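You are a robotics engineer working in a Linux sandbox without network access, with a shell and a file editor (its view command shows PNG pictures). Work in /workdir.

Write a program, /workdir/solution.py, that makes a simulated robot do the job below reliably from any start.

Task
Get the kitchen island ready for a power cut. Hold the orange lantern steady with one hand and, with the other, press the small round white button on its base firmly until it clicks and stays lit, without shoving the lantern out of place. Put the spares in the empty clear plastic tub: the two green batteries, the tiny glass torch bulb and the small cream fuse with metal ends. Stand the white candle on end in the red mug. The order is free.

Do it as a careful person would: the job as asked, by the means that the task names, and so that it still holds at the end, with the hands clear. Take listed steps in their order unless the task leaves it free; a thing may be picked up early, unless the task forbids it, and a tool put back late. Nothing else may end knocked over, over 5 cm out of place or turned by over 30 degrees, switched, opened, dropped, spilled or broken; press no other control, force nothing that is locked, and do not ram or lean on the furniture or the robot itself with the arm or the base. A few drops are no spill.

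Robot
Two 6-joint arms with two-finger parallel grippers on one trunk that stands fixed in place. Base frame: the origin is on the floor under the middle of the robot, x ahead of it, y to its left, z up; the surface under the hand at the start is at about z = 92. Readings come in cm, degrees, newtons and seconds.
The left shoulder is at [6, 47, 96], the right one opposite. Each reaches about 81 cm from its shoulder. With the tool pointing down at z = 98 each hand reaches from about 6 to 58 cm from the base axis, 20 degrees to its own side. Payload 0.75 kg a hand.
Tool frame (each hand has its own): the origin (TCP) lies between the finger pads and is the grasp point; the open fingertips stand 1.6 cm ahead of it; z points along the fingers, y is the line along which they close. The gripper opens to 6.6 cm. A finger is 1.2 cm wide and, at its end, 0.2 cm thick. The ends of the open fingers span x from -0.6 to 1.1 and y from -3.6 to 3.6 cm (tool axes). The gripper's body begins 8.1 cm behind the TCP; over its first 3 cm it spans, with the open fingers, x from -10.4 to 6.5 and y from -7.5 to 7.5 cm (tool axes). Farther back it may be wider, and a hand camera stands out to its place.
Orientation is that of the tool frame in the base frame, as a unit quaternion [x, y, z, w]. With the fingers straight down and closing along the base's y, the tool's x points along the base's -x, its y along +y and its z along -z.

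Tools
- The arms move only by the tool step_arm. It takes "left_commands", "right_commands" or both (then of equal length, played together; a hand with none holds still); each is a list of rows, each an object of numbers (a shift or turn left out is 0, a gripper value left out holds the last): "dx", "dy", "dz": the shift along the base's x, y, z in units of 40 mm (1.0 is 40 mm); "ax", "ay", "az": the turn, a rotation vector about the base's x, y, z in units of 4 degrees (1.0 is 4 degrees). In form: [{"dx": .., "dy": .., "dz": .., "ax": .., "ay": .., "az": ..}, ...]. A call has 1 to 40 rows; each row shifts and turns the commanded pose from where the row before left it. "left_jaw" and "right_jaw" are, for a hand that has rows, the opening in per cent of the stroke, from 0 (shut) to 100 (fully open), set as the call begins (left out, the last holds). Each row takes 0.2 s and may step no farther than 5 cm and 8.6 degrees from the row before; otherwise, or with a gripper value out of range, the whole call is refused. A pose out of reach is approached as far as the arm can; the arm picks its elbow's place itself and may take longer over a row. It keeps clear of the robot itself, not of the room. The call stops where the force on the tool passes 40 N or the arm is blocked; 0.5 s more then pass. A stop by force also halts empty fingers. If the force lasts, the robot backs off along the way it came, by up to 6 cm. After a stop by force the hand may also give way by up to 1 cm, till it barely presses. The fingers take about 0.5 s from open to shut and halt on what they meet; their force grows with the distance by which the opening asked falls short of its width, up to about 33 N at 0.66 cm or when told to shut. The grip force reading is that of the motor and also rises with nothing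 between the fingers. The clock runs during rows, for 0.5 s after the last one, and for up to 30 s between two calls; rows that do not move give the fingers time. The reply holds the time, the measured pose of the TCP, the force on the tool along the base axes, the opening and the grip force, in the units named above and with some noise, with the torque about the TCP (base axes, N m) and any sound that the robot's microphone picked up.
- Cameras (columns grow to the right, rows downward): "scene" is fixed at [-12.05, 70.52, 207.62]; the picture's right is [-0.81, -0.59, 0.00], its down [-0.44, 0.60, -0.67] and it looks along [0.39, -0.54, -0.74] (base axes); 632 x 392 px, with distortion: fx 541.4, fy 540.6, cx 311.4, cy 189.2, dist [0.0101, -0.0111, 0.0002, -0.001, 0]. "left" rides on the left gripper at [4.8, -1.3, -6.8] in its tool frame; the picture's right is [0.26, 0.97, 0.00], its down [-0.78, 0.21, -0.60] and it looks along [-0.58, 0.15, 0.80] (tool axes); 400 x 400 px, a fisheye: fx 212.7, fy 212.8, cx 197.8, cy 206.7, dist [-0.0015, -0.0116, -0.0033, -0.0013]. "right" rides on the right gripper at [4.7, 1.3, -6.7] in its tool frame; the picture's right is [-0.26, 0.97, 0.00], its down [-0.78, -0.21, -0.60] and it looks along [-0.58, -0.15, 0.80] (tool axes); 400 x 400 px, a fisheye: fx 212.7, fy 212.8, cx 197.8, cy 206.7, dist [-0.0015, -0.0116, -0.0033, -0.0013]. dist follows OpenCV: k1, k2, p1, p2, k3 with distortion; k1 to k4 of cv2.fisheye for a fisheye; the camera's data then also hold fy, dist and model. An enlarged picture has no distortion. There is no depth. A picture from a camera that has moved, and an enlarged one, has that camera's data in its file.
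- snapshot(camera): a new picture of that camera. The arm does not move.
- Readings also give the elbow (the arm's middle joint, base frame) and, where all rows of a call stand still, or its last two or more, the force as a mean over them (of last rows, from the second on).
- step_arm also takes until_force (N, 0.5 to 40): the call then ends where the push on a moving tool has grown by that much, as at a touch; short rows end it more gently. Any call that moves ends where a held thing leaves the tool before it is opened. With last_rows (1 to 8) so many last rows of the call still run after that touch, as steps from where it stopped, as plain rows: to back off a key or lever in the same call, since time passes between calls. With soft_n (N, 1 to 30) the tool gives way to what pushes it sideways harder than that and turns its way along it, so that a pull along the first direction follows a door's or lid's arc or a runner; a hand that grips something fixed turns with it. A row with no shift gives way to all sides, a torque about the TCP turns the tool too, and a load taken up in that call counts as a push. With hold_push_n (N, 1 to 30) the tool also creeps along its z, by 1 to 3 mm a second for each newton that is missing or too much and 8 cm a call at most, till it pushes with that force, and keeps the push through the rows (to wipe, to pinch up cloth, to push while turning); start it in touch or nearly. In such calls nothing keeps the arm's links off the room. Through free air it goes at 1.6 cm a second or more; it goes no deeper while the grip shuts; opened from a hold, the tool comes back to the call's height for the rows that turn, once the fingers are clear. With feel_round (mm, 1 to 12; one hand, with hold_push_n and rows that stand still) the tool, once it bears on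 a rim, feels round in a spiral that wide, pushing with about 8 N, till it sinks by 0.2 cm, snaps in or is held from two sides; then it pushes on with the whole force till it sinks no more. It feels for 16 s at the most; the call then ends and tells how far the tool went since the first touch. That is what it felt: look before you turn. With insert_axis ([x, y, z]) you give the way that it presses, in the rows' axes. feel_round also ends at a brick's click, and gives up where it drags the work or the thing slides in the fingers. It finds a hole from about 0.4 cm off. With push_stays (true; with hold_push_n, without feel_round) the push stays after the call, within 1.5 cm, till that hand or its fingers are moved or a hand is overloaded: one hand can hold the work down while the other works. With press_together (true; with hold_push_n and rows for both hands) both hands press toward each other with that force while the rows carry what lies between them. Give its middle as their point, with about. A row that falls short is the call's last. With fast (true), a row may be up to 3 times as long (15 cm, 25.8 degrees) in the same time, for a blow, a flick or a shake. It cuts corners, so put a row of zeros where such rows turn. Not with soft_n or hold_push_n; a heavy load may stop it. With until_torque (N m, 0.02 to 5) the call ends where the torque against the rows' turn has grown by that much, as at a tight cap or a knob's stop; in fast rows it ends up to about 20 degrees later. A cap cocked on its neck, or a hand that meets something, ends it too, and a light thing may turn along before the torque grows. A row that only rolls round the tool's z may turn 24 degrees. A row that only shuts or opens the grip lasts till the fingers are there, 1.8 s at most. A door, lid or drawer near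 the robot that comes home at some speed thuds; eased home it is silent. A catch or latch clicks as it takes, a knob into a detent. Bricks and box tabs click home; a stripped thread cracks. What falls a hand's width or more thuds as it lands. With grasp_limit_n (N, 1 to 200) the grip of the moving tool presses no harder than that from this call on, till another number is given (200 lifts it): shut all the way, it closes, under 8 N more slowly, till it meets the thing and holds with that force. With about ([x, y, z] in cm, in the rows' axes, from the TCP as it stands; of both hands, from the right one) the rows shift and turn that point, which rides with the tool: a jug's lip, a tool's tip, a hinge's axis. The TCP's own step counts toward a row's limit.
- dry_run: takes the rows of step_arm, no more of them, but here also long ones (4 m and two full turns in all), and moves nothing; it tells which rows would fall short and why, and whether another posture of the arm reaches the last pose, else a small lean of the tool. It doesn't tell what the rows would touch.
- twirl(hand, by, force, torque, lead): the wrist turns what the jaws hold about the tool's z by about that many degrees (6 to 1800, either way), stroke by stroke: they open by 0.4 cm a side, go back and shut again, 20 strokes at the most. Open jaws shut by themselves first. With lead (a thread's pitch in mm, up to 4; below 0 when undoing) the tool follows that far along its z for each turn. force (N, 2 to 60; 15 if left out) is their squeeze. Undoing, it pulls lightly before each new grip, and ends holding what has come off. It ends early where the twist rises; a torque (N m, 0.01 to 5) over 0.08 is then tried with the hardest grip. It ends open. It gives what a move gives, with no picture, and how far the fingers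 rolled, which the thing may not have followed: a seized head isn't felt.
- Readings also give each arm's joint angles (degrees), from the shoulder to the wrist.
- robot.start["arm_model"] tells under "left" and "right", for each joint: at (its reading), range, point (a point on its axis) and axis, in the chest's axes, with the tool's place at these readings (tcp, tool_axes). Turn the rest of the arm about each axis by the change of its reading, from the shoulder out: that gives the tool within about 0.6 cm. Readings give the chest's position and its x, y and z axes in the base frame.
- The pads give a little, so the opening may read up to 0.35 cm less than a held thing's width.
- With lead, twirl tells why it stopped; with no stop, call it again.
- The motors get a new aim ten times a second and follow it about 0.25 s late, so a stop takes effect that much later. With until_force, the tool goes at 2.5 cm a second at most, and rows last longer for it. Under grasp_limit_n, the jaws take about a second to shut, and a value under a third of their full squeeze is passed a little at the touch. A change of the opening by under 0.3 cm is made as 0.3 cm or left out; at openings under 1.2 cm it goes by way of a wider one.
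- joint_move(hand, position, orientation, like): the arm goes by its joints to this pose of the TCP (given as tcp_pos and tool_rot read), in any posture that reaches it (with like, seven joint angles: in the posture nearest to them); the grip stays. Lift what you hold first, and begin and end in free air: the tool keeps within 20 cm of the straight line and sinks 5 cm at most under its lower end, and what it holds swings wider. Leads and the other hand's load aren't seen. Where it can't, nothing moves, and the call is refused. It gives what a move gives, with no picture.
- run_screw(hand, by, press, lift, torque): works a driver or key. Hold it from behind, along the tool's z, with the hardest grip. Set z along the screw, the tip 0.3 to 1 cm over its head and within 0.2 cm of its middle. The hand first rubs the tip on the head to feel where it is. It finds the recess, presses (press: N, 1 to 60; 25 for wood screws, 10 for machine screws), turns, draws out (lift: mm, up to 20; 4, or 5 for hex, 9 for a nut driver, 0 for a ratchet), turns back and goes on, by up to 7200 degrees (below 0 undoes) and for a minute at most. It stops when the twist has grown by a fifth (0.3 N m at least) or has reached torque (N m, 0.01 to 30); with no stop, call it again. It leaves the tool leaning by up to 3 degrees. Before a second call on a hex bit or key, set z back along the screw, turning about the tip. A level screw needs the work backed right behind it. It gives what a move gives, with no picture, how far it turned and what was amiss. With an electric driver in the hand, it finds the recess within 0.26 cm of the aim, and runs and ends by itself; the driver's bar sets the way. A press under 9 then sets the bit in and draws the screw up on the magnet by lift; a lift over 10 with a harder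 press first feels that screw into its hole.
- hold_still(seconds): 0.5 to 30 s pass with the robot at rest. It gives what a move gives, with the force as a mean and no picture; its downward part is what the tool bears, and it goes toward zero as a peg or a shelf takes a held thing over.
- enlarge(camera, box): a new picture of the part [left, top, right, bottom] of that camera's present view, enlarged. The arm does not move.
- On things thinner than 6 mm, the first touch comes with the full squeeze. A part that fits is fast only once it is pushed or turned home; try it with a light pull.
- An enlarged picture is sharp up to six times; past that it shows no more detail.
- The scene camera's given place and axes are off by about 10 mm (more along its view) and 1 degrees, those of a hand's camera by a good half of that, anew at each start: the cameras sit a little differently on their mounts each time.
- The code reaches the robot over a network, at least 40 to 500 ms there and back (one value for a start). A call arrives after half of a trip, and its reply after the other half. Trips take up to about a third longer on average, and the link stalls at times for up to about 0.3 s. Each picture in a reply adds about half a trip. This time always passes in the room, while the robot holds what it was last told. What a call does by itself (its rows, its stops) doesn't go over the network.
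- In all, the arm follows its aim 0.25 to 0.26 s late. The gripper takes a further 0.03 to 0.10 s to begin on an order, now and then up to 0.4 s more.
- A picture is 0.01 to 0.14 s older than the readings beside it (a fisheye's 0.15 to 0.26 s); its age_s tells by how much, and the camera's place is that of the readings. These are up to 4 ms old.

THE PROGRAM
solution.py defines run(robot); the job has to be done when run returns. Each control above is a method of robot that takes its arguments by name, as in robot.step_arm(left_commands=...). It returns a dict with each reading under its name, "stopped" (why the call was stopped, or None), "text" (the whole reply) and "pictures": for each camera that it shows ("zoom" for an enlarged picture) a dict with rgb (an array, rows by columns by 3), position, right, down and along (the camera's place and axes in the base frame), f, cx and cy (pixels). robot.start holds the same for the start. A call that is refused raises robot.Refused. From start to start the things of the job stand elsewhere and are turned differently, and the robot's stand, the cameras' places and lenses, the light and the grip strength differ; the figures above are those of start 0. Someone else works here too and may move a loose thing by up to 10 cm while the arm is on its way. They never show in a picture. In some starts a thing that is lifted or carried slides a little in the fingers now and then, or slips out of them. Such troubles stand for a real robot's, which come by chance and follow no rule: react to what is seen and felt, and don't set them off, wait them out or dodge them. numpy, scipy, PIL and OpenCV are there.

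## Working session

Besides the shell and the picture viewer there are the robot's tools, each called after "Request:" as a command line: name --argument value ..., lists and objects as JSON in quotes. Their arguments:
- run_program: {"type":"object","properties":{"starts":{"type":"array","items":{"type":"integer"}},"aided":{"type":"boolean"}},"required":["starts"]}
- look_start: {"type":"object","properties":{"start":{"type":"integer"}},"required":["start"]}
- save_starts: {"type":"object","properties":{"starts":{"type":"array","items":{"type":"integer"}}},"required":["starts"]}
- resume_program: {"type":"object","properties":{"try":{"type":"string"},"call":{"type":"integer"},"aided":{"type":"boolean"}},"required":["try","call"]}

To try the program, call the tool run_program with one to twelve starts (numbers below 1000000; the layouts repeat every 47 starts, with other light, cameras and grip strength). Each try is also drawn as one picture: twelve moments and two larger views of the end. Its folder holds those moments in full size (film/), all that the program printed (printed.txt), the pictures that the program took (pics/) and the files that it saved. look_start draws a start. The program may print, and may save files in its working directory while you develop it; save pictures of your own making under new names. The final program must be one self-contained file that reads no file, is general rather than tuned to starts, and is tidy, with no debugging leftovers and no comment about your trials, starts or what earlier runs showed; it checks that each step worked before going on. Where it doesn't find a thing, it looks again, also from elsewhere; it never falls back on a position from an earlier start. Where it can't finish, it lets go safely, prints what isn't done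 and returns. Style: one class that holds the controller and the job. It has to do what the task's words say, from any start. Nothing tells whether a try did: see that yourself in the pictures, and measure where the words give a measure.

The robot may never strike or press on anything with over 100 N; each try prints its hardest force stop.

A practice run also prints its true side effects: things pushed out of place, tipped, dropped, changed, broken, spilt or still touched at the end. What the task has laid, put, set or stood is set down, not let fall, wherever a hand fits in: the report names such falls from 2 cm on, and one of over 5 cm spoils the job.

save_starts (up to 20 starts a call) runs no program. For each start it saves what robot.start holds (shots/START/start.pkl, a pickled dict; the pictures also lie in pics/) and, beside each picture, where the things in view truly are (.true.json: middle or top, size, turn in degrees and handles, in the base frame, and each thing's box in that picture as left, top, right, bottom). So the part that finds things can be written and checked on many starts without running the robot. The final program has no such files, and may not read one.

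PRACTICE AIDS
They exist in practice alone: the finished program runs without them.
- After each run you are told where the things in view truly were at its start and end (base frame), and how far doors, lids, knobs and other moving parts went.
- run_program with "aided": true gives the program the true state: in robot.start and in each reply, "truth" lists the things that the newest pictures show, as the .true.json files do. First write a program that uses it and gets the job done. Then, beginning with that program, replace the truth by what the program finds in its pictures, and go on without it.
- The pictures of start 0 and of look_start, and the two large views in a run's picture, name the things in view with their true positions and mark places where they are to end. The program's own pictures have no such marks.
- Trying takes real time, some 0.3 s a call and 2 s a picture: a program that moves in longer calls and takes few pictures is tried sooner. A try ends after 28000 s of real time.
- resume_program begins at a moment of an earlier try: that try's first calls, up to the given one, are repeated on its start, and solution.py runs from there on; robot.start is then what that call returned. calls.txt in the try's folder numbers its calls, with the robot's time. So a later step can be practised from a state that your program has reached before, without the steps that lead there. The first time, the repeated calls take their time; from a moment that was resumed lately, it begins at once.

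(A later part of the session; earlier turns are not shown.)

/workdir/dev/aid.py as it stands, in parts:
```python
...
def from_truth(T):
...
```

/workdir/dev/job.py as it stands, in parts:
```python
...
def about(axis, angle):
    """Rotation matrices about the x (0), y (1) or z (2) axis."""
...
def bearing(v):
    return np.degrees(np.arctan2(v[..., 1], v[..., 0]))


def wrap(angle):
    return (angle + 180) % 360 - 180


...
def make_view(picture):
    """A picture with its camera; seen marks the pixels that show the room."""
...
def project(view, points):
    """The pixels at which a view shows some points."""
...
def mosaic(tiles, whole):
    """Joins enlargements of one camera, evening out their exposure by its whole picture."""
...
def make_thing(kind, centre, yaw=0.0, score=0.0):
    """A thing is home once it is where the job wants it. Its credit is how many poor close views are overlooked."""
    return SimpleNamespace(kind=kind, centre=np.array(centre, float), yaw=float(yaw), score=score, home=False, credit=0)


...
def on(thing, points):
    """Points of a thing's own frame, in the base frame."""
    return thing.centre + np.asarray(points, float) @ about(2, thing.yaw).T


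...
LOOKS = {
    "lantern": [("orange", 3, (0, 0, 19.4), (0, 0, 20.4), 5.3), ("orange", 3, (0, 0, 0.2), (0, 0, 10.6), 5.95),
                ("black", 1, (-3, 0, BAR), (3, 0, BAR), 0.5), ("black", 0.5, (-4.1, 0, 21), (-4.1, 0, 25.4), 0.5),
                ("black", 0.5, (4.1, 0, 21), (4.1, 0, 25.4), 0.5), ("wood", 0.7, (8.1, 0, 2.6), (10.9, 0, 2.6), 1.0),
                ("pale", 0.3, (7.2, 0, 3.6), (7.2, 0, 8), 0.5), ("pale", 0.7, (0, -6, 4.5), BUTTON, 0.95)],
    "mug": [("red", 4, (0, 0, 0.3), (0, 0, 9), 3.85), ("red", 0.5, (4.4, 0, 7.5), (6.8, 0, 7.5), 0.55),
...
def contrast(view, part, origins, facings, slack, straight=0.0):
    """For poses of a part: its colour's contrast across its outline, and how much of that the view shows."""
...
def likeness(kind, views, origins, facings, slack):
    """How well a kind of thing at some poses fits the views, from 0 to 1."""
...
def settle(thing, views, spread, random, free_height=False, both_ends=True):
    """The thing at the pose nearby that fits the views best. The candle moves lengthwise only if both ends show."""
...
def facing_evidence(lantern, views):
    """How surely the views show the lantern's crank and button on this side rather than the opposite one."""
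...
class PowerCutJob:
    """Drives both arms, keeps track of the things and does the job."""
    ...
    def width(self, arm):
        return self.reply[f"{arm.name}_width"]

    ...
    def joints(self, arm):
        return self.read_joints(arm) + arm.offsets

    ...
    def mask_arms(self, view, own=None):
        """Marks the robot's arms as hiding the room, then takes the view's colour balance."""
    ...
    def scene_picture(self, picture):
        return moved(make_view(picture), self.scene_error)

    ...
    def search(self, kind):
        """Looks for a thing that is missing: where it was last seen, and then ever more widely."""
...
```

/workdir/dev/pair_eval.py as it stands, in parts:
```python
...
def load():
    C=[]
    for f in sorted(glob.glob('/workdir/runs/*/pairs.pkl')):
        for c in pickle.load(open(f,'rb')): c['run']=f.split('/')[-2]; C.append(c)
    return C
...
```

```bash
cd /workdir; for s in 342 349; do awk '/light_lantern/{f=1} f' runs/049_start$s/log.txt | cut -c1-190; done; tail -45 runs/049_start342/calls.txt | tr '\n' ';'
```

```text
 199    323s light_lantern
 201    323s  detect lantern ('lantern(49.5,-10.6,0.0,-70)', 0.65, 'err(0.0,0.3,-0) z13.4 t0')
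 201    323s  see_lantern lantern(49.5,-10.6,0.0,-70) 0.64 err(0.0,0.3,-0) z13.4 t0
 201    323s  plan_press right 3.6 push [0.3  0.35 0.89] q [  61.    2.  129.  -99.   38. -108.] hold z [0.97 0.04 0.22] q [ -45.   31.   73. -138.   34.  138.]
 201    323s  pressing_pose lantern(49.5,-10.6,0.0,-70) -> lantern(49.5,-10.6,0.0,-70)
 203    323s  detect lantern ('lantern(49.5,-10.6,0.0,-70)', 0.64, 'err(0.0,0.3,-0) z13.4 t0')
 203    323s  see_lantern lantern(49.5,-10.7,0.0,-70) 0.64 err(0.0,0.2,0) z13.4 t0
 203    323s  plan_press right 3.6 push [ 0.2  -0.44  0.88] q [ 62.   3. 127. -94.  38.   1.] hold z [0.97 0.08 0.24] q [ -46.   31.   74. -145.   34.  -35.]
 204    331s  jaw right 0 -> 0.0 F 18.5 tip [ 26.53 -47.26  26.6 ] z [ 0.33 -0.02 -0.94] q [  0. -35.  95.  -1. 101.  -0.]
 204    331s  take_handle left lantern *
 205    332s   jaw left 3.8 -> 3.78 F 0.0 tip [26.24 46.91 26.71] z [ 0.34 -0.   -0.94] q [  0. -35.  95.  -0. 101.   0.]
 208    338s   detect lantern ('lantern(49.5,-10.6,0.0,-70)', 0.64, 'err(0.0,0.3,-0) z13.4 t0')
 208    338s   see_lantern lantern(49.5,-10.6,0.0,-70) 0.64 err(0.0,0.3,-0) z13.4 t0
 212    343s   jaw left 0 -> 0.97 F 25.2 tip [48.7  -7.92 24.13] z [ 0.4  -0.89  0.23] q [ -46.   31.   74. -144.   34.  -36.]
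 213    343s  take_handle seen lantern(49.5,-10.6,0.0,-70) 0.64 [([49.5, -10.9, 105.4], -70.0, 0), -0.0]
 218    354s  bear [ -0.  -0. -12.] moved [ 0.18 -0.13 -1.02] F [ 6.31 -7.23 20.78] [([49.5, -10.9, 105.4], -70.0, 0), -0.0]
 224    358s  find_button [-0.01  0.22 -0.5 ] [([49.5, -10.9, 105.4], -70.0, 0), -0.0]
 227    362s    push [-0.03 -0.33  0.03] F [  6. -11.   1.] heard None 
 228    364s    push [-0.01 -0.22 -0.07] F [  6. -13.   2.] heard None 
   SOUND 229 heard click
 230    365s    push [-0.1  -0.09 -0.02] F [  6. -14.   1.] heard click [([49.5, -10.9, 105.4], -70.0, 0), 0.17]
 232    367s    push [-0.18  0.06 -0.08] F [  7. -15.   1.] heard None [([49.5, -10.9, 105.4], -70.0, 0), 0.34]
 234    368s    push [-0.16  0.17 -0.09] F [  6. -17.   2.] heard None [([49.5, -10.9, 105.4], -70.0, 0), 0.4]
 236    370s    push [-0.15  0.28 -0.17] F [  6. -18.   1.] heard None [([49.6, -10.8, 105.4], -69.0, 0), 0.4]
 238    372s    push [-0.18  0.22 -0.28] F [  7. -12.   1.] heard None [([49.6, -10.8, 105.4], -69.0, 0), 0.35]
 241    375s  before set down [([49.6, -10.8, 105.4], -69.0, 0), -0.0] 0.72
 243    377s  bear [0. 0. 0.] moved [-0.12 -0.09  0.03] F [ 5.46 -5.6  -6.51] [([49.6, -10.8, 105.4], -69.0, 0), -0.0]
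 243    377s  release left 3.8
 244    378s   jaw left 3.8 -> 3.82 F 0.1 tip [48.96 -8.1  22.63] z [ 0.42 -0.89  0.2 ] q [ -46.   32.   74. -145.   33.  -34.]
 247    381s  let_go_of_handle [([49.6, -10.8, 105.4], -69.0, 0), -0.0]
 247    381s recover
 249    389s  route 3 legs
 251    396s restore_lantern
 253    396s  detect lantern ('lantern(49.6,-10.6,0.0,-69)', 0.63, 'err(-0.0,0.2,0) z13.4 t0')
 253    396s  see_lantern lantern(49.6,-10.6,0.0,-69) 0.63 err(-0.0,0.2,0) z13.4 t0
 253    396s recover
 255    398s unload
The job is done.
real time 934 cpu 50
 202    379s light_lantern
 203    379s  detect lantern ('lantern(57.2,3.9,0.0,-120)', 0.56, 'err(0.4,-0.2,-0) z13.4 t0')
 203    379s  see_lantern lantern(57.2,3.9,0.0,-120) 0.57 err(0.4,-0.2,0) z13.4 t0
 203    379s  plan_press left 3.5 push [0.04 0.49 0.87] q [-55.  17. 108.  93.  35.  11.] hold z [-0.98  0.03  0.18] q [  38.   30.   73.  139.   31. -139.]
 203    379s  pressing_pose lantern(57.2,3.9,0.0,-120) -> lantern(57.2,3.9,0.0,-120)
 204    379s  detect lantern ('lantern(57.2,4.0,0.0,-120)', 0.56, 'err(0.4,-0.1,0) z13.4 t0')
 204    379s  see_lantern lantern(57.2,3.9,0.0,-120) 0.57 err(0.4,-0.2,-0) z13.4 t0
 204    379s  plan_press left 3.5 push [0.08 0.47 0.88] q [-54.  16. 109.  98.  32.   9.] hold z [-0.98  0.1   0.18] q [  40.   29.   75.  150.   28. -151.]
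 205    386s  jaw left 0 -> 0.0 F 17.7 tip [26.31 46.94 26.85] z [ 0.34  0.   -0.94] q [  0. -36.  95.   0. 100.  -0.]
 205    386s  take_handle right lantern *
 206    388s   jaw right 3.8 -> 3.79 F 0.0 tip [ 26.72 -47.23  27.36] z [ 0.32  0.02 -0.95] q [ -2. -34.  93.   1. 102.  -1.]
 208    395s   detect lantern ('lantern(57.2,4.0,0.0,-120)', 0.54, 'err(0.4,-0.1,0) z13.4 t0')
 208    395s   see_lantern lantern(57.2,3.9,0.0,-120) 0.55 err(0.4,-0.2,0) z13.4 t0
 212    401s   jaw right 0 -> 0.97 F 22.4 tip [55.68  1.26 23.76] z [0.58 0.8  0.17] q [  40.   28.   76.  149.   28. -150.]
 213    401s  take_handle seen lantern(57.0,3.9,-0.3,-120) 0.18 [([56.8, 4.1, 105.4], -120.0, 0), -0.0]
 218    413s  bear [ -0.  -0. -12.] moved [ 0.14  0.08 -0.22] F [-7.55 -6.64 15.66] [([56.8, 4.1, 105.4], -119.0, 0), -0.0]
 223    418s  find_button [ 0.37 -0.08  0.11] [([56.8, 4.1, 105.4], -119.0, 0), -0.0]
 226    422s    push [ 0.04 -0.21  0.08] F [ -5. -15.   1.] heard None 
 227    424s    push [ 0.09 -0.07 -0.  ] F [ -5. -15.   1.] heard None 
 228    426s    push [ 0.02  0.12 -0.04] F [ -5. -16.   1.] heard None 
   SOUND 229 heard click
 230    428s    push [0.1  0.31 0.03] F [ -5. -18.   1.] heard click [([56.8, 4.0, 105.4], -120.0, 0), 0.2]
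 232    430s    push [-0.01  0.47  0.02] F [ -5. -18.   1.] heard None [([56.8, 4.0, 105.4], -120.0, 0), 0.35]
 234    432s    push [-0.05  0.66 -0.08] F [ -5. -18.   1.] heard None [([57.0, 3.9, 105.4], -122.0, 0), 0.34]
 236    434s    push [-0.04  0.7  -0.05] F [ -3. -12.   1.] heard None [([57.0, 3.9, 105.4], -122.0, 0), 0.37]
 239    438s  before set down [([57.0, 3.9, 105.4], -122.0, 0), -0.0] 0.73
 241    440s  bear [0. 0. 0.] moved [-0.   -0.    0.01] F [ 5.32  4.67 -3.74] [([57.0, 3.9, 105.4], -122.0, 0), -0.0]
 241    440s  release right 3.8
 242    443s   jaw right 3.8 -> 3.84 F 0.0 tip [56.03  1.4  23.18] z [0.58 0.8  0.15] q [  40.   29.   75.  148.   27. -149.]
 245    446s  let_go_of_handle [([57.0, 3.9, 105.4], -122.0, 0), -0.0]
 245    446s recover
 249    461s restore_lantern
 250    461s  detect lantern ('lantern(57.4,3.8,0.0,-122)', 0.56, 'err(0.4,-0.1,0) z13.4 t0')
 250    461s  see_lantern lantern(57.4,3.7,0.0,-122) 0.57 err(0.4,-0.2,0) z13.4 t0
 250    461s recover
 252    464s unload
The job is done.
real time 1051 cpu 47
211 341.8 s step_arm;212 343.2 s step_arm;213 343.2 s snapshot;214 349.5 s step_arm;215 351.1 s step_arm;216 352.6 s step_arm;217 354.2 s step_arm;218 354.3 s snapshot;219 354.4 s snapshot;220 355.8 s step_arm;221 356.8 s step_arm;222 356.9 s snapshot;223 358.1 s step_arm;224 358.2 s snapshot;225 359.4 s step_arm;226 360.4 s step_arm;227 362.0 s step_arm;228 363.6 s step_arm;229 365.2 s step_arm;230 365.2 s snapshot;231 366.9 s step_arm;232 366.9 s snapshot;233 368.5 s step_arm;234 368.6 s snapshot;235 370.2 s step_arm;236 370.3 s snapshot;237 371.9 s step_arm;238 372.0 s snapshot;239 373.6 s step_arm;240 375.0 s step_arm;241 375.1 s snapshot;242 376.7 s step_arm;243 376.7 s snapshot;244 378.2 s step_arm;245 379.8 s step_arm;246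 381.3 s step_arm;247 381.4 s snapshot;248 383.0 s hold_still;249 389.0 s step_arm;250 395.6 s step_arm;251 395.7 s snapshot;252 395.9 s enlarge;253 396.0 s enlarge;254 398.0 s hold_still;255 398.1 s snapshot;
```

```bash
cd /workdir; cat > dev/exp_dot.py <<'E'
"""Practice only: enlarged pictures of the lantern's front from the pressing hand."""
import sys; sys.path.insert(0,'/workdir/dev')
from job import *
def run(robot):
    for k in range(3):
        r=robot.snapshot(camera='right'); v=make_view(r['pictures']['right'])
        L=make_thing('lantern',[49.55,-10.85,92],-69.5)
        x,y=project(v,on(L,[0,-6,6.0])); h=70
        x,y=np.clip([x,y],h,400-h)
        z=robot.enlarge(camera='right',box=[int(x-h),int(y-h),int(x+h),int(y+h)])
        cv2.imwrite(f'dot{k}.png',np.hstack([v.rgb,cv2.resize(z['pictures']['zoom']['rgb'],(400,400))])[...,::-1])
        robot.hold_still(seconds=4)
E
cp dev/exp_dot.py solution.py
```

```text
(no output)
```

Request:
resume_program --try "049_start342" --call 218 --aided true

```text
start 342: the program ran to its end; ended at 369 s after 9 calls; force stops 0; side effects: lantern is still touched; picture: runs/050_start342/film.png
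truly, at the start (base frame, cm): wind-up lantern middle [49.5, -10.9, 105.4], turned -70.0 degrees; lantern switch middle [43.5, -13.0, 96.5], slid to -0.0 (shut 0.0, open 0.4); torch battery middle [37.6, 32.5, 95.0], turned -79.0 degrees; food tub middle [51.7, 20.5, 95.5], turned -87.0 degrees; torch battery middle [42.8, 38.4, 95.0], turned -156.0 degrees; torch bulb middle [34.9, 4.7, 92.6], turned 41.0 degrees; cartridge fuse middle [33.2, 24.8, 92.7], turned 88.0 degrees; household candle middle [33.9, -15.1, 93.0], turned -14.0 degrees; red mug middle [41.0, -34.0, 96.5], turned -57.0 degrees; lantern crank middle [52.5, -19.3, 95.5], turned to 0.0 degrees (shut 0.0, open 360.0); island gadget cupboard right drawer middle [46.8, -51.7, 76.8], slid to 0.0 (shut 0.0, open 30.0); fried plantain piece middle [67.6, -38.4, 93.9], turned 90.0 degrees
truly, at the end (base frame, cm): wind-up lantern middle [49.4, -10.9, 105.4], turned -70.0 degrees; lantern switch middle [43.5, -13.1, 96.5], slid to -0.0 (shut 0.0, open 0.4); torch battery middle [54.6, 22.2, 95.4], turned 146.0 degrees; food tub middle [51.8, 20.4, 95.5], turned -87.0 degrees; torch battery middle [49.9, 20.7, 95.4], turned 109.0 degrees; torch bulb middle [49.5, 17.7, 93.0], turned -78.0 degrees; cartridge fuse middle [53.6, 18.1, 93.1], turned 108.0 degrees; household candle middle [39.0, -31.3, 100.6], turned -138.0 degrees; red mug middle [41.0, -34.0, 96.5], turned -57.0 degrees; lantern crank middle [52.5, -19.2, 95.5], turned to -0.0 degrees (shut 0.0, open 360.0); island gadget cupboard left drawer middle [46.8, -10.4, 76.8], slid to 0.0 (shut 0.0, open 30.0); juice glass middle [62.0, -18.0, 96.8], turned 90.0 degrees; juice glass middle [63.0, 5.0, 96.8], turned 90.0 degrees; fried plantain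 piece middle [67.6, -33.6, 93.9], turned 90.0 degrees; coconut piece middle [63.7, 19.3, 93.1], turned 96.0 degrees; fried plantain piece middle [67.6, -38.4, 93.9], turned 90.0 degrees
truly, parts that move: lantern switch slides from 0 (shut) to 4 (open) mm: -0 at the start, -0 to -0 on the way, -0 at the end; lantern crank turns from 0 (shut) to 360 (open) degrees: 0 at the start, 0 to 0 on the way, -0 at the end; island gadget cupboard right drawer slides from 0 (shut) to 300 (open) mm: 0 at the start, 0 to 0 on the way, 0 at the end; island gadget cupboard left drawer slides from 0 (shut) to 300 (open) mm: 0 at the start, 0 to 0 on the way, 0 at the end; island bowl cupboard right drawer slides from 0 (shut) to 300 (open) mm: 0 at the start, 0 to 0 on the way, 0 at the end
```

Request:
resume_program --try "049_start342" --call 241 --aided true

```text
start 342: the program ran to its end; ended at 390 s after 9 calls; force stops 0; side effects: lantern is still touched; picture: runs/051_start342/film.png
truly, at the start (base frame, cm): wind-up lantern middle [49.5, -10.9, 105.4], turned -70.0 degrees; lantern switch middle [43.5, -13.0, 96.5], slid to -0.0 (shut 0.0, open 0.4); torch battery middle [37.6, 32.5, 95.0], turned -79.0 degrees; food tub middle [51.7, 20.5, 95.5], turned -87.0 degrees; torch battery middle [42.8, 38.4, 95.0], turned -156.0 degrees; torch bulb middle [34.9, 4.7, 92.6], turned 41.0 degrees; cartridge fuse middle [33.2, 24.8, 92.7], turned 88.0 degrees; household candle middle [33.9, -15.1, 93.0], turned -14.0 degrees; red mug middle [41.0, -34.0, 96.5], turned -57.0 degrees; lantern crank middle [52.5, -19.3, 95.5], turned to 0.0 degrees (shut 0.0, open 360.0); island gadget cupboard right drawer middle [46.8, -51.7, 76.8], slid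 to 0.0 (shut 0.0, open 30.0); fried plantain piece middle [67.6, -38.4, 93.9], turned 90.0 degrees
truly, at the end (base frame, cm): wind-up lantern middle [49.6, -10.8, 105.4], turned -69.0 degrees; lantern switch middle [43.6, -13.1, 96.5], slid to -0.0 (shut 0.0, open 0.4); torch battery middle [54.6, 22.2, 95.4], turned 146.0 degrees; food tub middle [51.8, 20.4, 95.5], turned -87.0 degrees; torch battery middle [49.9, 20.7, 95.4], turned 109.0 degrees; household candle middle [39.0, -31.3, 100.6], turned -138.0 degrees; red mug middle [41.0, -34.0, 96.5], turned -57.0 degrees; lantern crank middle [52.8, -19.1, 95.5], turned to -0.0 degrees (shut 0.0, open 360.0); juice glass middle [62.0, -18.0, 96.8], turned 90.0 degrees; juice glass middle [63.0, 5.0, 96.8], turned 90.0 degrees; fried plantain piece middle [67.6, -33.6, 93.9], turned 90.0 degrees; coconut piece middle [63.7, 19.3, 93.1], turned 96.0 degrees; fried plantain piece middle [67.6, -38.4, 93.9], turned 90.0 degrees; side plate middle [70.0, -36.0, 93.0], turned 90.0 degrees; coconut piece middle [68.3, 19.3, 93.1], turned 78.0 degrees; fried plantain piece middle [72.4, -33.6, 93.9], turned 90.0 degrees
truly, parts that move: lantern switch slides from 0 (shut) to 4 (open) mm: -0 at the start, -0 to 4 on the way, -0 at the end; lantern crank turns from 0 (shut) to 360 (open) degrees: 0 at the start, 0 to 0 on the way, -0 at the end; island gadget cupboard right drawer slides from 0 (shut) to 300 (open) mm: 0 at the start, 0 to 0 on the way, 0 at the end
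```

```bash
cd /workdir; cp dev/final_v1.py solution.py; python3 - <<'E'
import cv2,numpy as np
rows=[np.hstack([cv2.imread(f'/workdir/runs/{r}_start342/dot0.png'),cv2.imread(f'/workdir/runs/{r}_start342/dot2.png')[:,400:]]) for r in ('050','051')]
cv2.imwrite('/tmp/a.png',np.vstack(rows))
E
```

```text
(no output)
```

View /tmp/a.png

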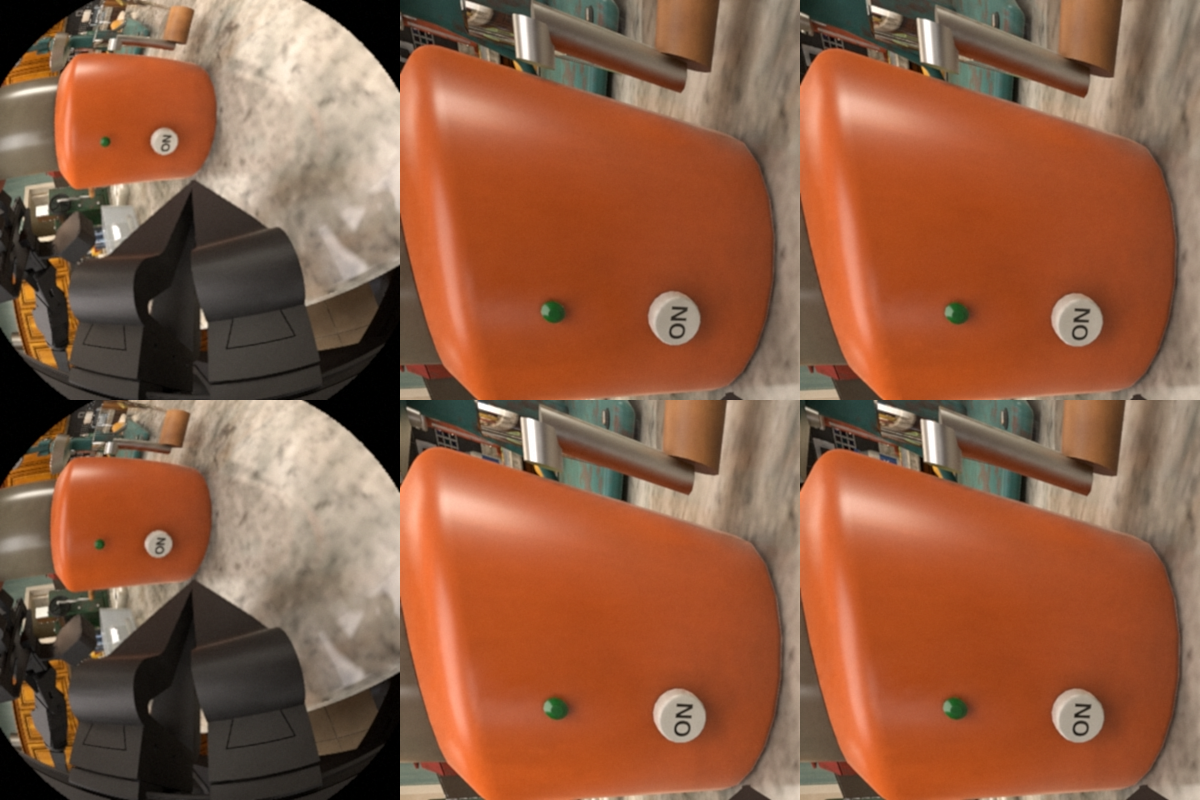

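```bash
cd /workdir; cat dev/batt_dump.py; cat dev/replay.py; cat dev/aid.py; for d in runs/*/; do [ -f $d/log.pkl ] && [ -f $d/job.py ] && echo $(basename $d) $(md5sum < $d/job.py | cut -c1-6) $(grep -c see_lantern $d/log.txt); done | awk '{split($1,a,"_"); k=a[1]" "$2; n[k]++; s[k]+=$3} END{for(k in n) print k,n[k],s[k]}' | sort
```

```text
import sys,pickle,importlib.util,numpy as np
sys.path.insert(0,'/workdir/dev'); import harness
run=sys.argv[1]
spec=importlib.util.spec_from_file_location('j',run+'/job.py'); j=importlib.util.module_from_spec(spec); spec.loader.exec_module(j)
out=[]
class D(j.PowerCutJob):
    raw=[]
    def call(s,c,**k):
        r=super().call(c,**k)
        if r.get('truth') and r.get('pictures'): s.raw=r['truth']
        return r
    def confirm(s,thing,views,**k):
        if thing.kind=='battery':
            vs=s.unhidden(filter(None,views),[thing],thing.centre)
            T=[t['centre'] for t in s.raw if 'battery' in t['name']]
            out.append((run,[j.SimpleNamespace(**{a:b for a,b in vars(v).items() if a not in('arm',)}) for v in vs],j.make_thing('battery',thing.centre),T))
        super().confirm(thing,views,**k)
    def report(s,t): pass
    def deliver(s,kind,*a):
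        if kind=='candle': raise harness.End('done')
        super().deliver(kind,*a)
try: D(harness.Replay(run)).run()
except harness.End as e: print(run,e,len(out))
pickle.dump(out,open('/tmp/batt_'+run.split('/')[-1]+'.pkl','wb'))
"""Replays a run with the job.py stored in its folder; keeps the views given to detect/confirm for experiments."""
import sys,pickle,importlib.util,io,contextlib,os
sys.path.insert(0,'/workdir/dev')
run=os.path.abspath(sys.argv[1]); spec=importlib.util.spec_from_file_location('job',run+'/job.py'); job=importlib.util.module_from_spec(spec); sys.modules['job']=job; spec.loader.exec_module(job)
import trace_job,harness,copy
from types import SimpleNamespace
os.chdir('/tmp'); cases=[]
def bare(v): return v and SimpleNamespace(**{k:({} if k=='cues' else x) for k,x in vars(v).items() if k!='arm'})
class R(trace_job.Traced):
    def keep(s,what,kind,views,point,k):
        cases.append(dict(n=len(s.robot.log)-1,what=what,kind=kind,views=[bare(v) for v in views],point=point,reach=k.get('reach'),
            things=copy.deepcopy(s.besides(k.get('without',()))),left_out=copy.deepcopy(list(k.get('without',()))),edge=s.edge,truth=copy.deepcopy(s.truth)))
    def sight(s,kind,views,point,**k): s.keep('sight',kind,views,point,k); return super().sight(kind,views,point,**k)
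    def confirm(s,thing,views,**k): s.keep('confirm',thing.kind,views,thing.centre,dict(without=[thing])); return super().confirm(thing,views,**k)
    def magnified(s,view,point,radius):
        z=super().magnified(view,point,radius); s.keep('wick','candle',[view,z],point,{}); return z
rec=harness.Recorder(harness.Replay(run,int(sys.argv[2]) if len(sys.argv)>2 else None))
with contextlib.redirect_stdout(io.StringIO()):
    try: R(rec).run(); e='done'
    except harness.End as x: e=x
print(e,len(cases),'cases'); pickle.dump(cases,open(run+'/cases.pkl','wb'))
from job import *
KINDS={'wind-up lantern':'lantern','torch battery':'battery','food tub':'tub','torch bulb':'bulb','cartridge fuse':'fuse','household candle':'candle','red mug':'mug'}
def from_truth(T):
    out=[]
    for t in T:
        k=KINDS.get(t['name'])
        if not k: continue
        c=np.array(t['centre'],float); yaw=t['yaw']
        if k=='mug': c=c-heading(yaw)*1.95
        if k in('bulb','fuse','candle'): yaw+=90
        if k=='candle' and t.get('tilt',0)>90: yaw+=180
        if k=='bulb': yaw+=180
        th=make_thing(k,at_height(c,0),wrap(yaw)); th.z=c[2]; th.tilt=t.get('tilt'); out.append(th)
    return out
018 c6eeb0 2 19
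019 cd9276 4 16
020 24633d 4 37
022 7c321e 6 92
023 5e1f3d 4 16
024 7240f1 8 59
025 dc6c8c 10 65
026 86aa15 8 54
027 523ace 12 79
028 2a23db 12 78
029 2a23db 12 82
030 10e6f9 12 72
032 10e6f9 5 47
035 10e6f9 3 19
036 10e6f9 2 0
037 10e6f9 8 0
038 1980c0 6 0
039 1980c0 8 0
040 1c5601 8 0
041 cf40bd 12 127
042 cf40bd 2 4
043 cf40bd 2 11
045 3ef8dd 3 0
046 3ef8dd 4 0
047 845337 4 0
048 624504 2 0
049 b0ef8a 12 151
```

```bash
cd /workdir; cat > dev/lant_dump.py <<'E'
"""Collects the scene views of the lantern from traced runs, with the truth."""
import sys,pickle,glob,re; sys.path.insert(0,'/workdir/dev')
from job import *
import aid
part=int(sys.argv[1]); out=[]
for n,f in enumerate(sorted(glob.glob('/workdir/runs/0[2-4]*/log.pkl'))):
    if n%2!=part: continue
    run=f[:-8]; txt=open(run+'/log.txt').read()
    m=re.search(r'scene \[(.*?)\]',txt); idx=[int(x) for x in re.findall(r'^\s*(\d+)\s+\d+s\s+see_lantern .*err',txt,re.M)]
    if not m or not idx or run.split('/')[-1][:3] in('042','043'): continue
    log=pickle.load(open(f,'rb')); J=PowerCutJob(SimpleNamespace(start=log[0][2])); J.scene_error=np.array(m[1].split(),float)
    edge=float(re.search(r'edge ([\d.]+)',txt)[1]); prev=0; kept=[]
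    for i in idx:
        k=i
        while k>prev and log[k][0]=='enlarge': k-=1
        tiles=[J.scene_picture(log[a][2]['pictures']['zoom']) for a in range(k+1,i+1)]; prev=i
        if not tiles: continue
        J.reply=next(r for _,_,r in log[i::-1] if 'left_tcp_pos' in r)
        for arm in J.arms: arm.opening=J.width(arm)
        T=aid.from_truth(log[i][2]['truth']); L=[t for t in T if t.kind=='lantern']
        if not L or L[0].tilt>3: continue
        key=(round(L[0].yaw/4),*np.round(J.joints(J.arms[0])[:2]/8),*np.round(J.joints(J.arms[1])[:2]/8))
        if key in kept: continue
        kept.append(key)
        v=J.mask_arms(tiles[0] if len(tiles)==1 else mosaic(tiles,J.scene_picture(log[0][2]['pictures']['scene'])))
        v.rgb=np.clip(v.rgb,0,255).astype(np.uint8)
        out.append((run.split('/')[-1],i,v,L[0],edge))
pickle.dump(out,open(f'/tmp/lant{part}.pkl','wb')); print(len(out))
E
time (python3 dev/lant_dump.py 0 & python3 dev/lant_dump.py 1; wait); ls -la /tmp/lant*.pkl; free -g | head -2
```

```text
337
317
-rw-r--r-- 1 agent agent 333356543 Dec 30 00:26 /tmp/lant0.pkl
-rw-r--r-- 1 agent agent 314456310 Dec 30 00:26 /tmp/lant1.pkl
               total        used        free      shared  buff/cache   available
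Mem:               3           0           0           0           2           3
real	0m18.382s
user	0m20.758s
sys	0m4.006s
```

```bash
cd /workdir; cat > dev/lant_eval.py <<'E'
import sys,pickle; sys.path.insert(0,'/workdir/dev')
import job; from job import *
np.set_printoptions(suppress=True,linewidth=220,precision=2)
part=int(sys.argv[1]); rows=[]
yaws=np.arange(0,360,3.)
for run,i,v,T,edge in pickle.load(open(f'/tmp/lant{part}.pkl','rb')):
    v.cues={}; f=settle(T,[v],0.5,np.random.default_rng(0))
    origins=np.tile(f.centre,(len(yaws),1)); F=about(2,T.yaw+yaws)
    parts=np.array([contrast(v,p,origins,F,0.35) for p in LOOKS['lantern']])
    rows.append(dict(run=run,i=i,yaw=T.yaw,fit=wrap(f.yaw-T.yaw),score=f.score,parts=parts,profile=likeness('lantern',[v],origins,F,0.35),
        view=wrap(T.yaw-bearing(v.position-T.centre)),face=facing_evidence(f,[v]),centre=f.centre,eye=v.position))
    v.cues={}
pickle.dump(rows,open(f'/tmp/lantp{part}.pkl','wb'))
E
time (python3 dev/lant_eval.py 0 & python3 dev/lant_eval.py 1; wait); python3 - <<'E'
import pickle,numpy as np
np.set_printoptions(suppress=True,linewidth=220,precision=2)
R=[r for p in (0,1) for r in pickle.load(open(f'/tmp/lantp{p}.pkl','rb'))]
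yaws=(np.arange(0,360,3.)+180)%360-180; off=np.minimum(np.abs(yaws),180-np.abs(yaws))
for r in R: p=r['profile']; r['m']=p[np.abs(yaws)<=6].max()-p[off>=14].max(); r['rival']=yaws[off>=14][p[off>=14].argmax()]
m=np.array([r['m'] for r in R]); print(len(R),np.percentile(m,[0,1,2,5,10,25,50,75]))
print('face',np.percentile([r['face'] for r in R],[0,1,2,5,10,25,50,75]))
for r in sorted(R,key=lambda r:r['m'])[:30]: print(r['run'],r['i'],f"yaw {r['yaw']:.0f} view {r['view']:.0f} fit {r['fit']:.0f} score {r['score']:.2f} margin {r['m']:.3f} rival {r['rival']:.0f} face {r['face']:.2f}")
print()
for r in sorted(R,key=lambda r:r['face'])[:14]: print(r['run'],r['i'],f"yaw {r['yaw']:.0f} view {r['view']:.0f} fit {r['fit']:.0f} score {r['score']:.2f} margin {r['m']:.3f} rival {r['rival']:.0f} face {r['face']:.2f}")
r=[r for r in R if r['run']=='049_start344'][0]
for k in np.r_[110:120:2,0:30:2]: print(yaws[k],(r['parts'][:,0,k]/np.maximum(r['parts'][:,1,k],.5)),round(r['profile'][k],3))
E
```

```text
654 [-0.02 -0.01 -0.    0.01  0.04  0.08  0.11  0.15]
face [-0.35  0.    0.12  0.21  0.26  0.34  0.41  0.51]
026_start151 199 yaw -44 view -166 fit 1 score 0.48 margin -0.021 rival 78 face 0.31
022_start7 252 yaw -80 view 145 fit 1 score 0.32 margin -0.019 rival -141 face 0.38
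035_start1001 241 yaw -123 view -157 fit 1 score 0.43 margin -0.017 rival 153 face 0.51
041_start328 449 yaw -125 view -91 fit -2 score 0.50 margin -0.011 rival 15 face 0.25
035_start1001 244 yaw -123 view -157 fit 1 score 0.42 margin -0.011 rival 153 face 0.51
041_start328 374 yaw -126 view -93 fit -1 score 0.49 margin -0.010 rival 15 face 0.25
049_start344 300 yaw -114 view 180 fit 0 score 0.51 margin -0.006 rival -162 face 0.35
030_start239 207 yaw -155 view 171 fit 1 score 0.49 margin -0.005 rival 78 face 0.35
030_start239 210 yaw -155 view 171 fit 1 score 0.50 margin -0.004 rival 78 face 0.34
027_start192 289 yaw -168 view 159 fit 1 score 0.42 margin -0.004 rival -138 face 0.38
041_start323 222 yaw -83 view 32 fit 0 score 0.00 margin -0.003 rival -144 face 0.00
049_start344 265 yaw -114 view 180 fit 0 score 0.51 margin -0.002 rival -162 face 0.35
035_start1001 291 yaw -126 view -160 fit 0 score 0.45 margin -0.002 rival 108 face 0.46
023_start29 35 yaw -35 view -162 fit 2 score 0.61 margin -0.001 rival 153 face 0.33
027_start192 241 yaw -167 view 161 fit 1 score 0.42 margin -0.001 rival -144 face 0.38
049_start344 270 yaw -114 view 180 fit 0 score 0.54 margin -0.001 rival -162 face 0.35
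035_start1001 293 yaw -126 view -160 fit 0 score 0.44 margin -0.001 rival 159 face 0.46
025_start105 218 yaw -174 view -176 fit -1 score 0.53 margin -0.001 rival 123 face 0.43
024_start17 203 yaw -155 view 173 fit 1 score 0.44 margin 0.000 rival -60 face 0.34
024_start17 249 yaw -155 view 173 fit 2 score 0.43 margin 0.001 rival -60 face 0.34
025_start98 314 yaw 83 view 163 fit 2 score 0.29 margin 0.001 rival 18 face 0.36
041_start328 429 yaw -128 view -94 fit -2 score 0.52 margin 0.002 rival 15 face 0.27
049_start331 323 yaw 165 view -104 fit 1 score 0.19 margin 0.003 rival -15 face 0.00
049_start344 333 yaw -114 view 180 fit 0 score 0.50 margin 0.004 rival -162 face 0.35
024_start17 251 yaw -155 view 173 fit 1 score 0.43 margin 0.004 rival -60 face 0.33
030_start239 253 yaw -155 view 171 fit 2 score 0.50 margin 0.005 rival 75 face 0.34
025_start105 223 yaw -174 view -176 fit -0 score 0.54 margin 0.006 rival 123 face 0.43
027_start192 244 yaw -167 view 161 fit 0 score 0.43 margin 0.006 rival -144 face 0.37
026_start151 193 yaw -44 view -166 fit -1 score 0.55 margin 0.007 rival 78 face 0.34
035_start11011 197 yaw -70 view -160 fit 1 score 0.36 margin 0.007 rival 165 face 0.35

041_start328 302 yaw -40 view -8 fit 0 score 0.55 margin 0.088 rival 18 face -0.35
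041_start328 307 yaw -40 view -8 fit 0 score 0.55 margin 0.093 rival 18 face -0.32
025_start116 243 yaw -118 view -14 fit -1 score 0.30 margin 0.025 rival 69 face 0.00
025_start116 310 yaw 166 view -91 fit -0 score 0.32 margin 0.073 rival 90 face 0.00
032_start34 205 yaw 5 view 95 fit 2 score 0.31 margin 0.029 rival 15 face 0.00
049_start331 323 yaw 165 view -104 fit 1 score 0.19 margin 0.003 rival -15 face 0.00
022_start7 230 yaw -122 view 103 fit 1 score 0.18 margin 0.035 rival 81 face 0.00
025_start98 290 yaw -153 view -72 fit -0 score 0.08 margin 0.018 rival 165 face 0.00
028_start203 185 yaw -114 view 12 fit 1 score 0.39 margin 0.039 rival -66 face 0.00
028_start207 271 yaw -163 view -92 fit 2 score 0.36 margin 0.032 rival -165 face 0.00
041_start323 222 yaw -83 view 32 fit 0 score 0.00 margin -0.003 rival -144 face 0.00
027_start190 292 yaw -158 view -111 fit 1 score 0.48 margin 0.031 rival -84 face 0.00
027_start197 248 yaw -23 view 37 fit -0 score 0.57 margin 0.114 rival 120 face 0.07
026_start113 370 yaw 92 view 131 fit 0 score 0.54 margin 0.113 rival 48 face 0.12
-30.0 [ 0.69  0.73 -0.03 -0.14  0.16 -0.06  0.13 -0.2 ] 0.434
-24.0 [ 0.69  0.73  0.05 -0.1   0.07 -0.06  0.02  0.07] 0.446
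-18.0 [ 0.69  0.73 -0.05 -0.11  0.34 -0.    0.    0.31] 0.475
-12.0 [ 0.69  0.73 -0.13 -0.44  0.26 -0.    0.04  0.38] 0.461
-6.0 [ 0.69  0.73 -0.43  0.21  0.03 -0.01  0.01  0.38] 0.453
0.0 [ 0.69  0.73 -0.42  0.93 -0.38  0.    0.    0.38] 0.479
6.0 [ 0.69  0.73 -0.49  0.27  0.01  0.03 -0.    0.4 ] 0.455
12.0 [ 0.69  0.73 -0.18 -0.45  0.23 -0.02  0.05  0.31] 0.45
18.0 [ 0.69  0.73  0.04 -0.12  0.34  0.01 -0.05  0.01] 0.457
24.0 [ 0.69  0.73  0.16 -0.06  0.09 -0.12  0.03 -0.25] 0.442
30.0 [ 0.69  0.73  0.09 -0.04  0.09 -0.01  0.1  -0.32] 0.439
36.0 [ 0.69  0.73  0.13 -0.03  0.08 -0.03 -0.02 -0.17] 0.445
42.0 [ 0.69  0.73  0.06 -0.05  0.09  0.04 -0.15 -0.  ] 0.446
48.0 [ 0.69  0.73  0.04 -0.04  0.03  0.04 -0.18  0.  ] 0.442
54.0 [ 0.69  0.73 -0.02 -0.04 -0.   -0.01 -0.39  0.  ] 0.43
60.0 [ 0.69  0.73 -0.05 -0.04 -0.03 -0.01  0.07 -0.01] 0.436
66.0 [ 0.69  0.73  0.01 -0.04 -0.04  0.    0.4  -0.15] 0.445
72.0 [ 0.69  0.73  0.01 -0.04  0.02  0.    0.31 -0.26] 0.438
78.0 [ 0.69  0.73  0.04 -0.03  0.    0.    0.   -0.18] 0.435
84.0 [ 0.69  0.73  0.05 -0.05 -0.01  0.    0.   -0.07] 0.439
real	0m37.753s
user	0m58.750s
sys	0m2.516s
```

```bash
cd /workdir; python3 - <<'E'
import pickle,numpy as np
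np.set_printoptions(suppress=True,linewidth=220,precision=3)
R=[r for p in (0,1) for r in pickle.load(open(f'/tmp/lantp{p}.pkl','rb'))]
yaws=(np.arange(0,360,3.)+180)%360-180
for r in R: p=r['profile']; r['m']=p[np.abs(yaws)<=3].max()-p[np.abs(yaws)>=14].max()
m=np.array([r['m'] for r in R]); print(np.percentile(m,[0,1,2,5,10,25,50,75]), [(t,(m<t).mean().round(2)) for t in (0.02,0.03,0.04,0.05)])
v=np.array([r['view'] for r in R]); ok=np.array([r['score'] for r in R])>0.4
for a in range(-180,180,30): s=ok&(v>=a)&(v<a+30); print(a,s.sum(),np.percentile(m[s],[0,10,50,90]) if s.any() else '')
print(np.unique(np.round([r['eye'] for r in R],-1),axis=0)[::6])
E
cat dev/lantern_only.py
```

```text
[-0.044 -0.031 -0.025 -0.013 -0.003  0.012  0.066  0.104] [(0.02, np.float64(0.27)), (0.03, np.float64(0.28)), (0.04, np.float64(0.31)), (0.05, np.float64(0.39))]
-180 71 [-0.044 -0.027 -0.002  0.004]
-150 28 [-0.034 -0.027  0.044  0.056]
-120 37 [-0.011 -0.003  0.058  0.072]
-90 26 [-0.018 -0.008  0.049  0.069]
-60 20 [0.051 0.071 0.084 0.095]
-30 18 [-0.009  0.039  0.07   0.081]
0 30 [0.035 0.065 0.081 0.112]
30 47 [0.055 0.076 0.123 0.147]
60 60 [0.049 0.072 0.111 0.128]
90 88 [0.076 0.095 0.113 0.135]
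120 114 [0.033 0.049 0.07  0.107]
150 101 [-0.008 -0.003  0.004  0.047]
[[-20. -60. 180.]
 [ 10. -50. 190.]
 [ 20. 110. 180.]
 [ 30.  70. 180.]
 [ 40.  70. 190.]
 [ 50.  70. 170.]
 [ 60. -80. 180.]
 [ 60.  50. 180.]
 [ 70. -80. 180.]
 [ 70.  60. 170.]
 [ 80. -50. 190.]
 [ 80.  60. 180.]
 [ 90. -10. 190.]
 [ 90.  50. 180.]
 [100.  20. 190.]
 [110.  -0. 190.]]
import sys,shutil; sys.path.insert(0,'/workdir/dev')
import trace_job, harness
def go(r):
    j=trace_job.Traced(r)
    j.attempt(j.survey,tries=3)
    print(j.attempt(j.light_lantern), j.attempt(j.restore_lantern,tries=12), j.attempt(j.unload))
def run(robot):
    shutil.copy('/workdir/dev/job.py','job.py')
    harness.main(robot, go)
```

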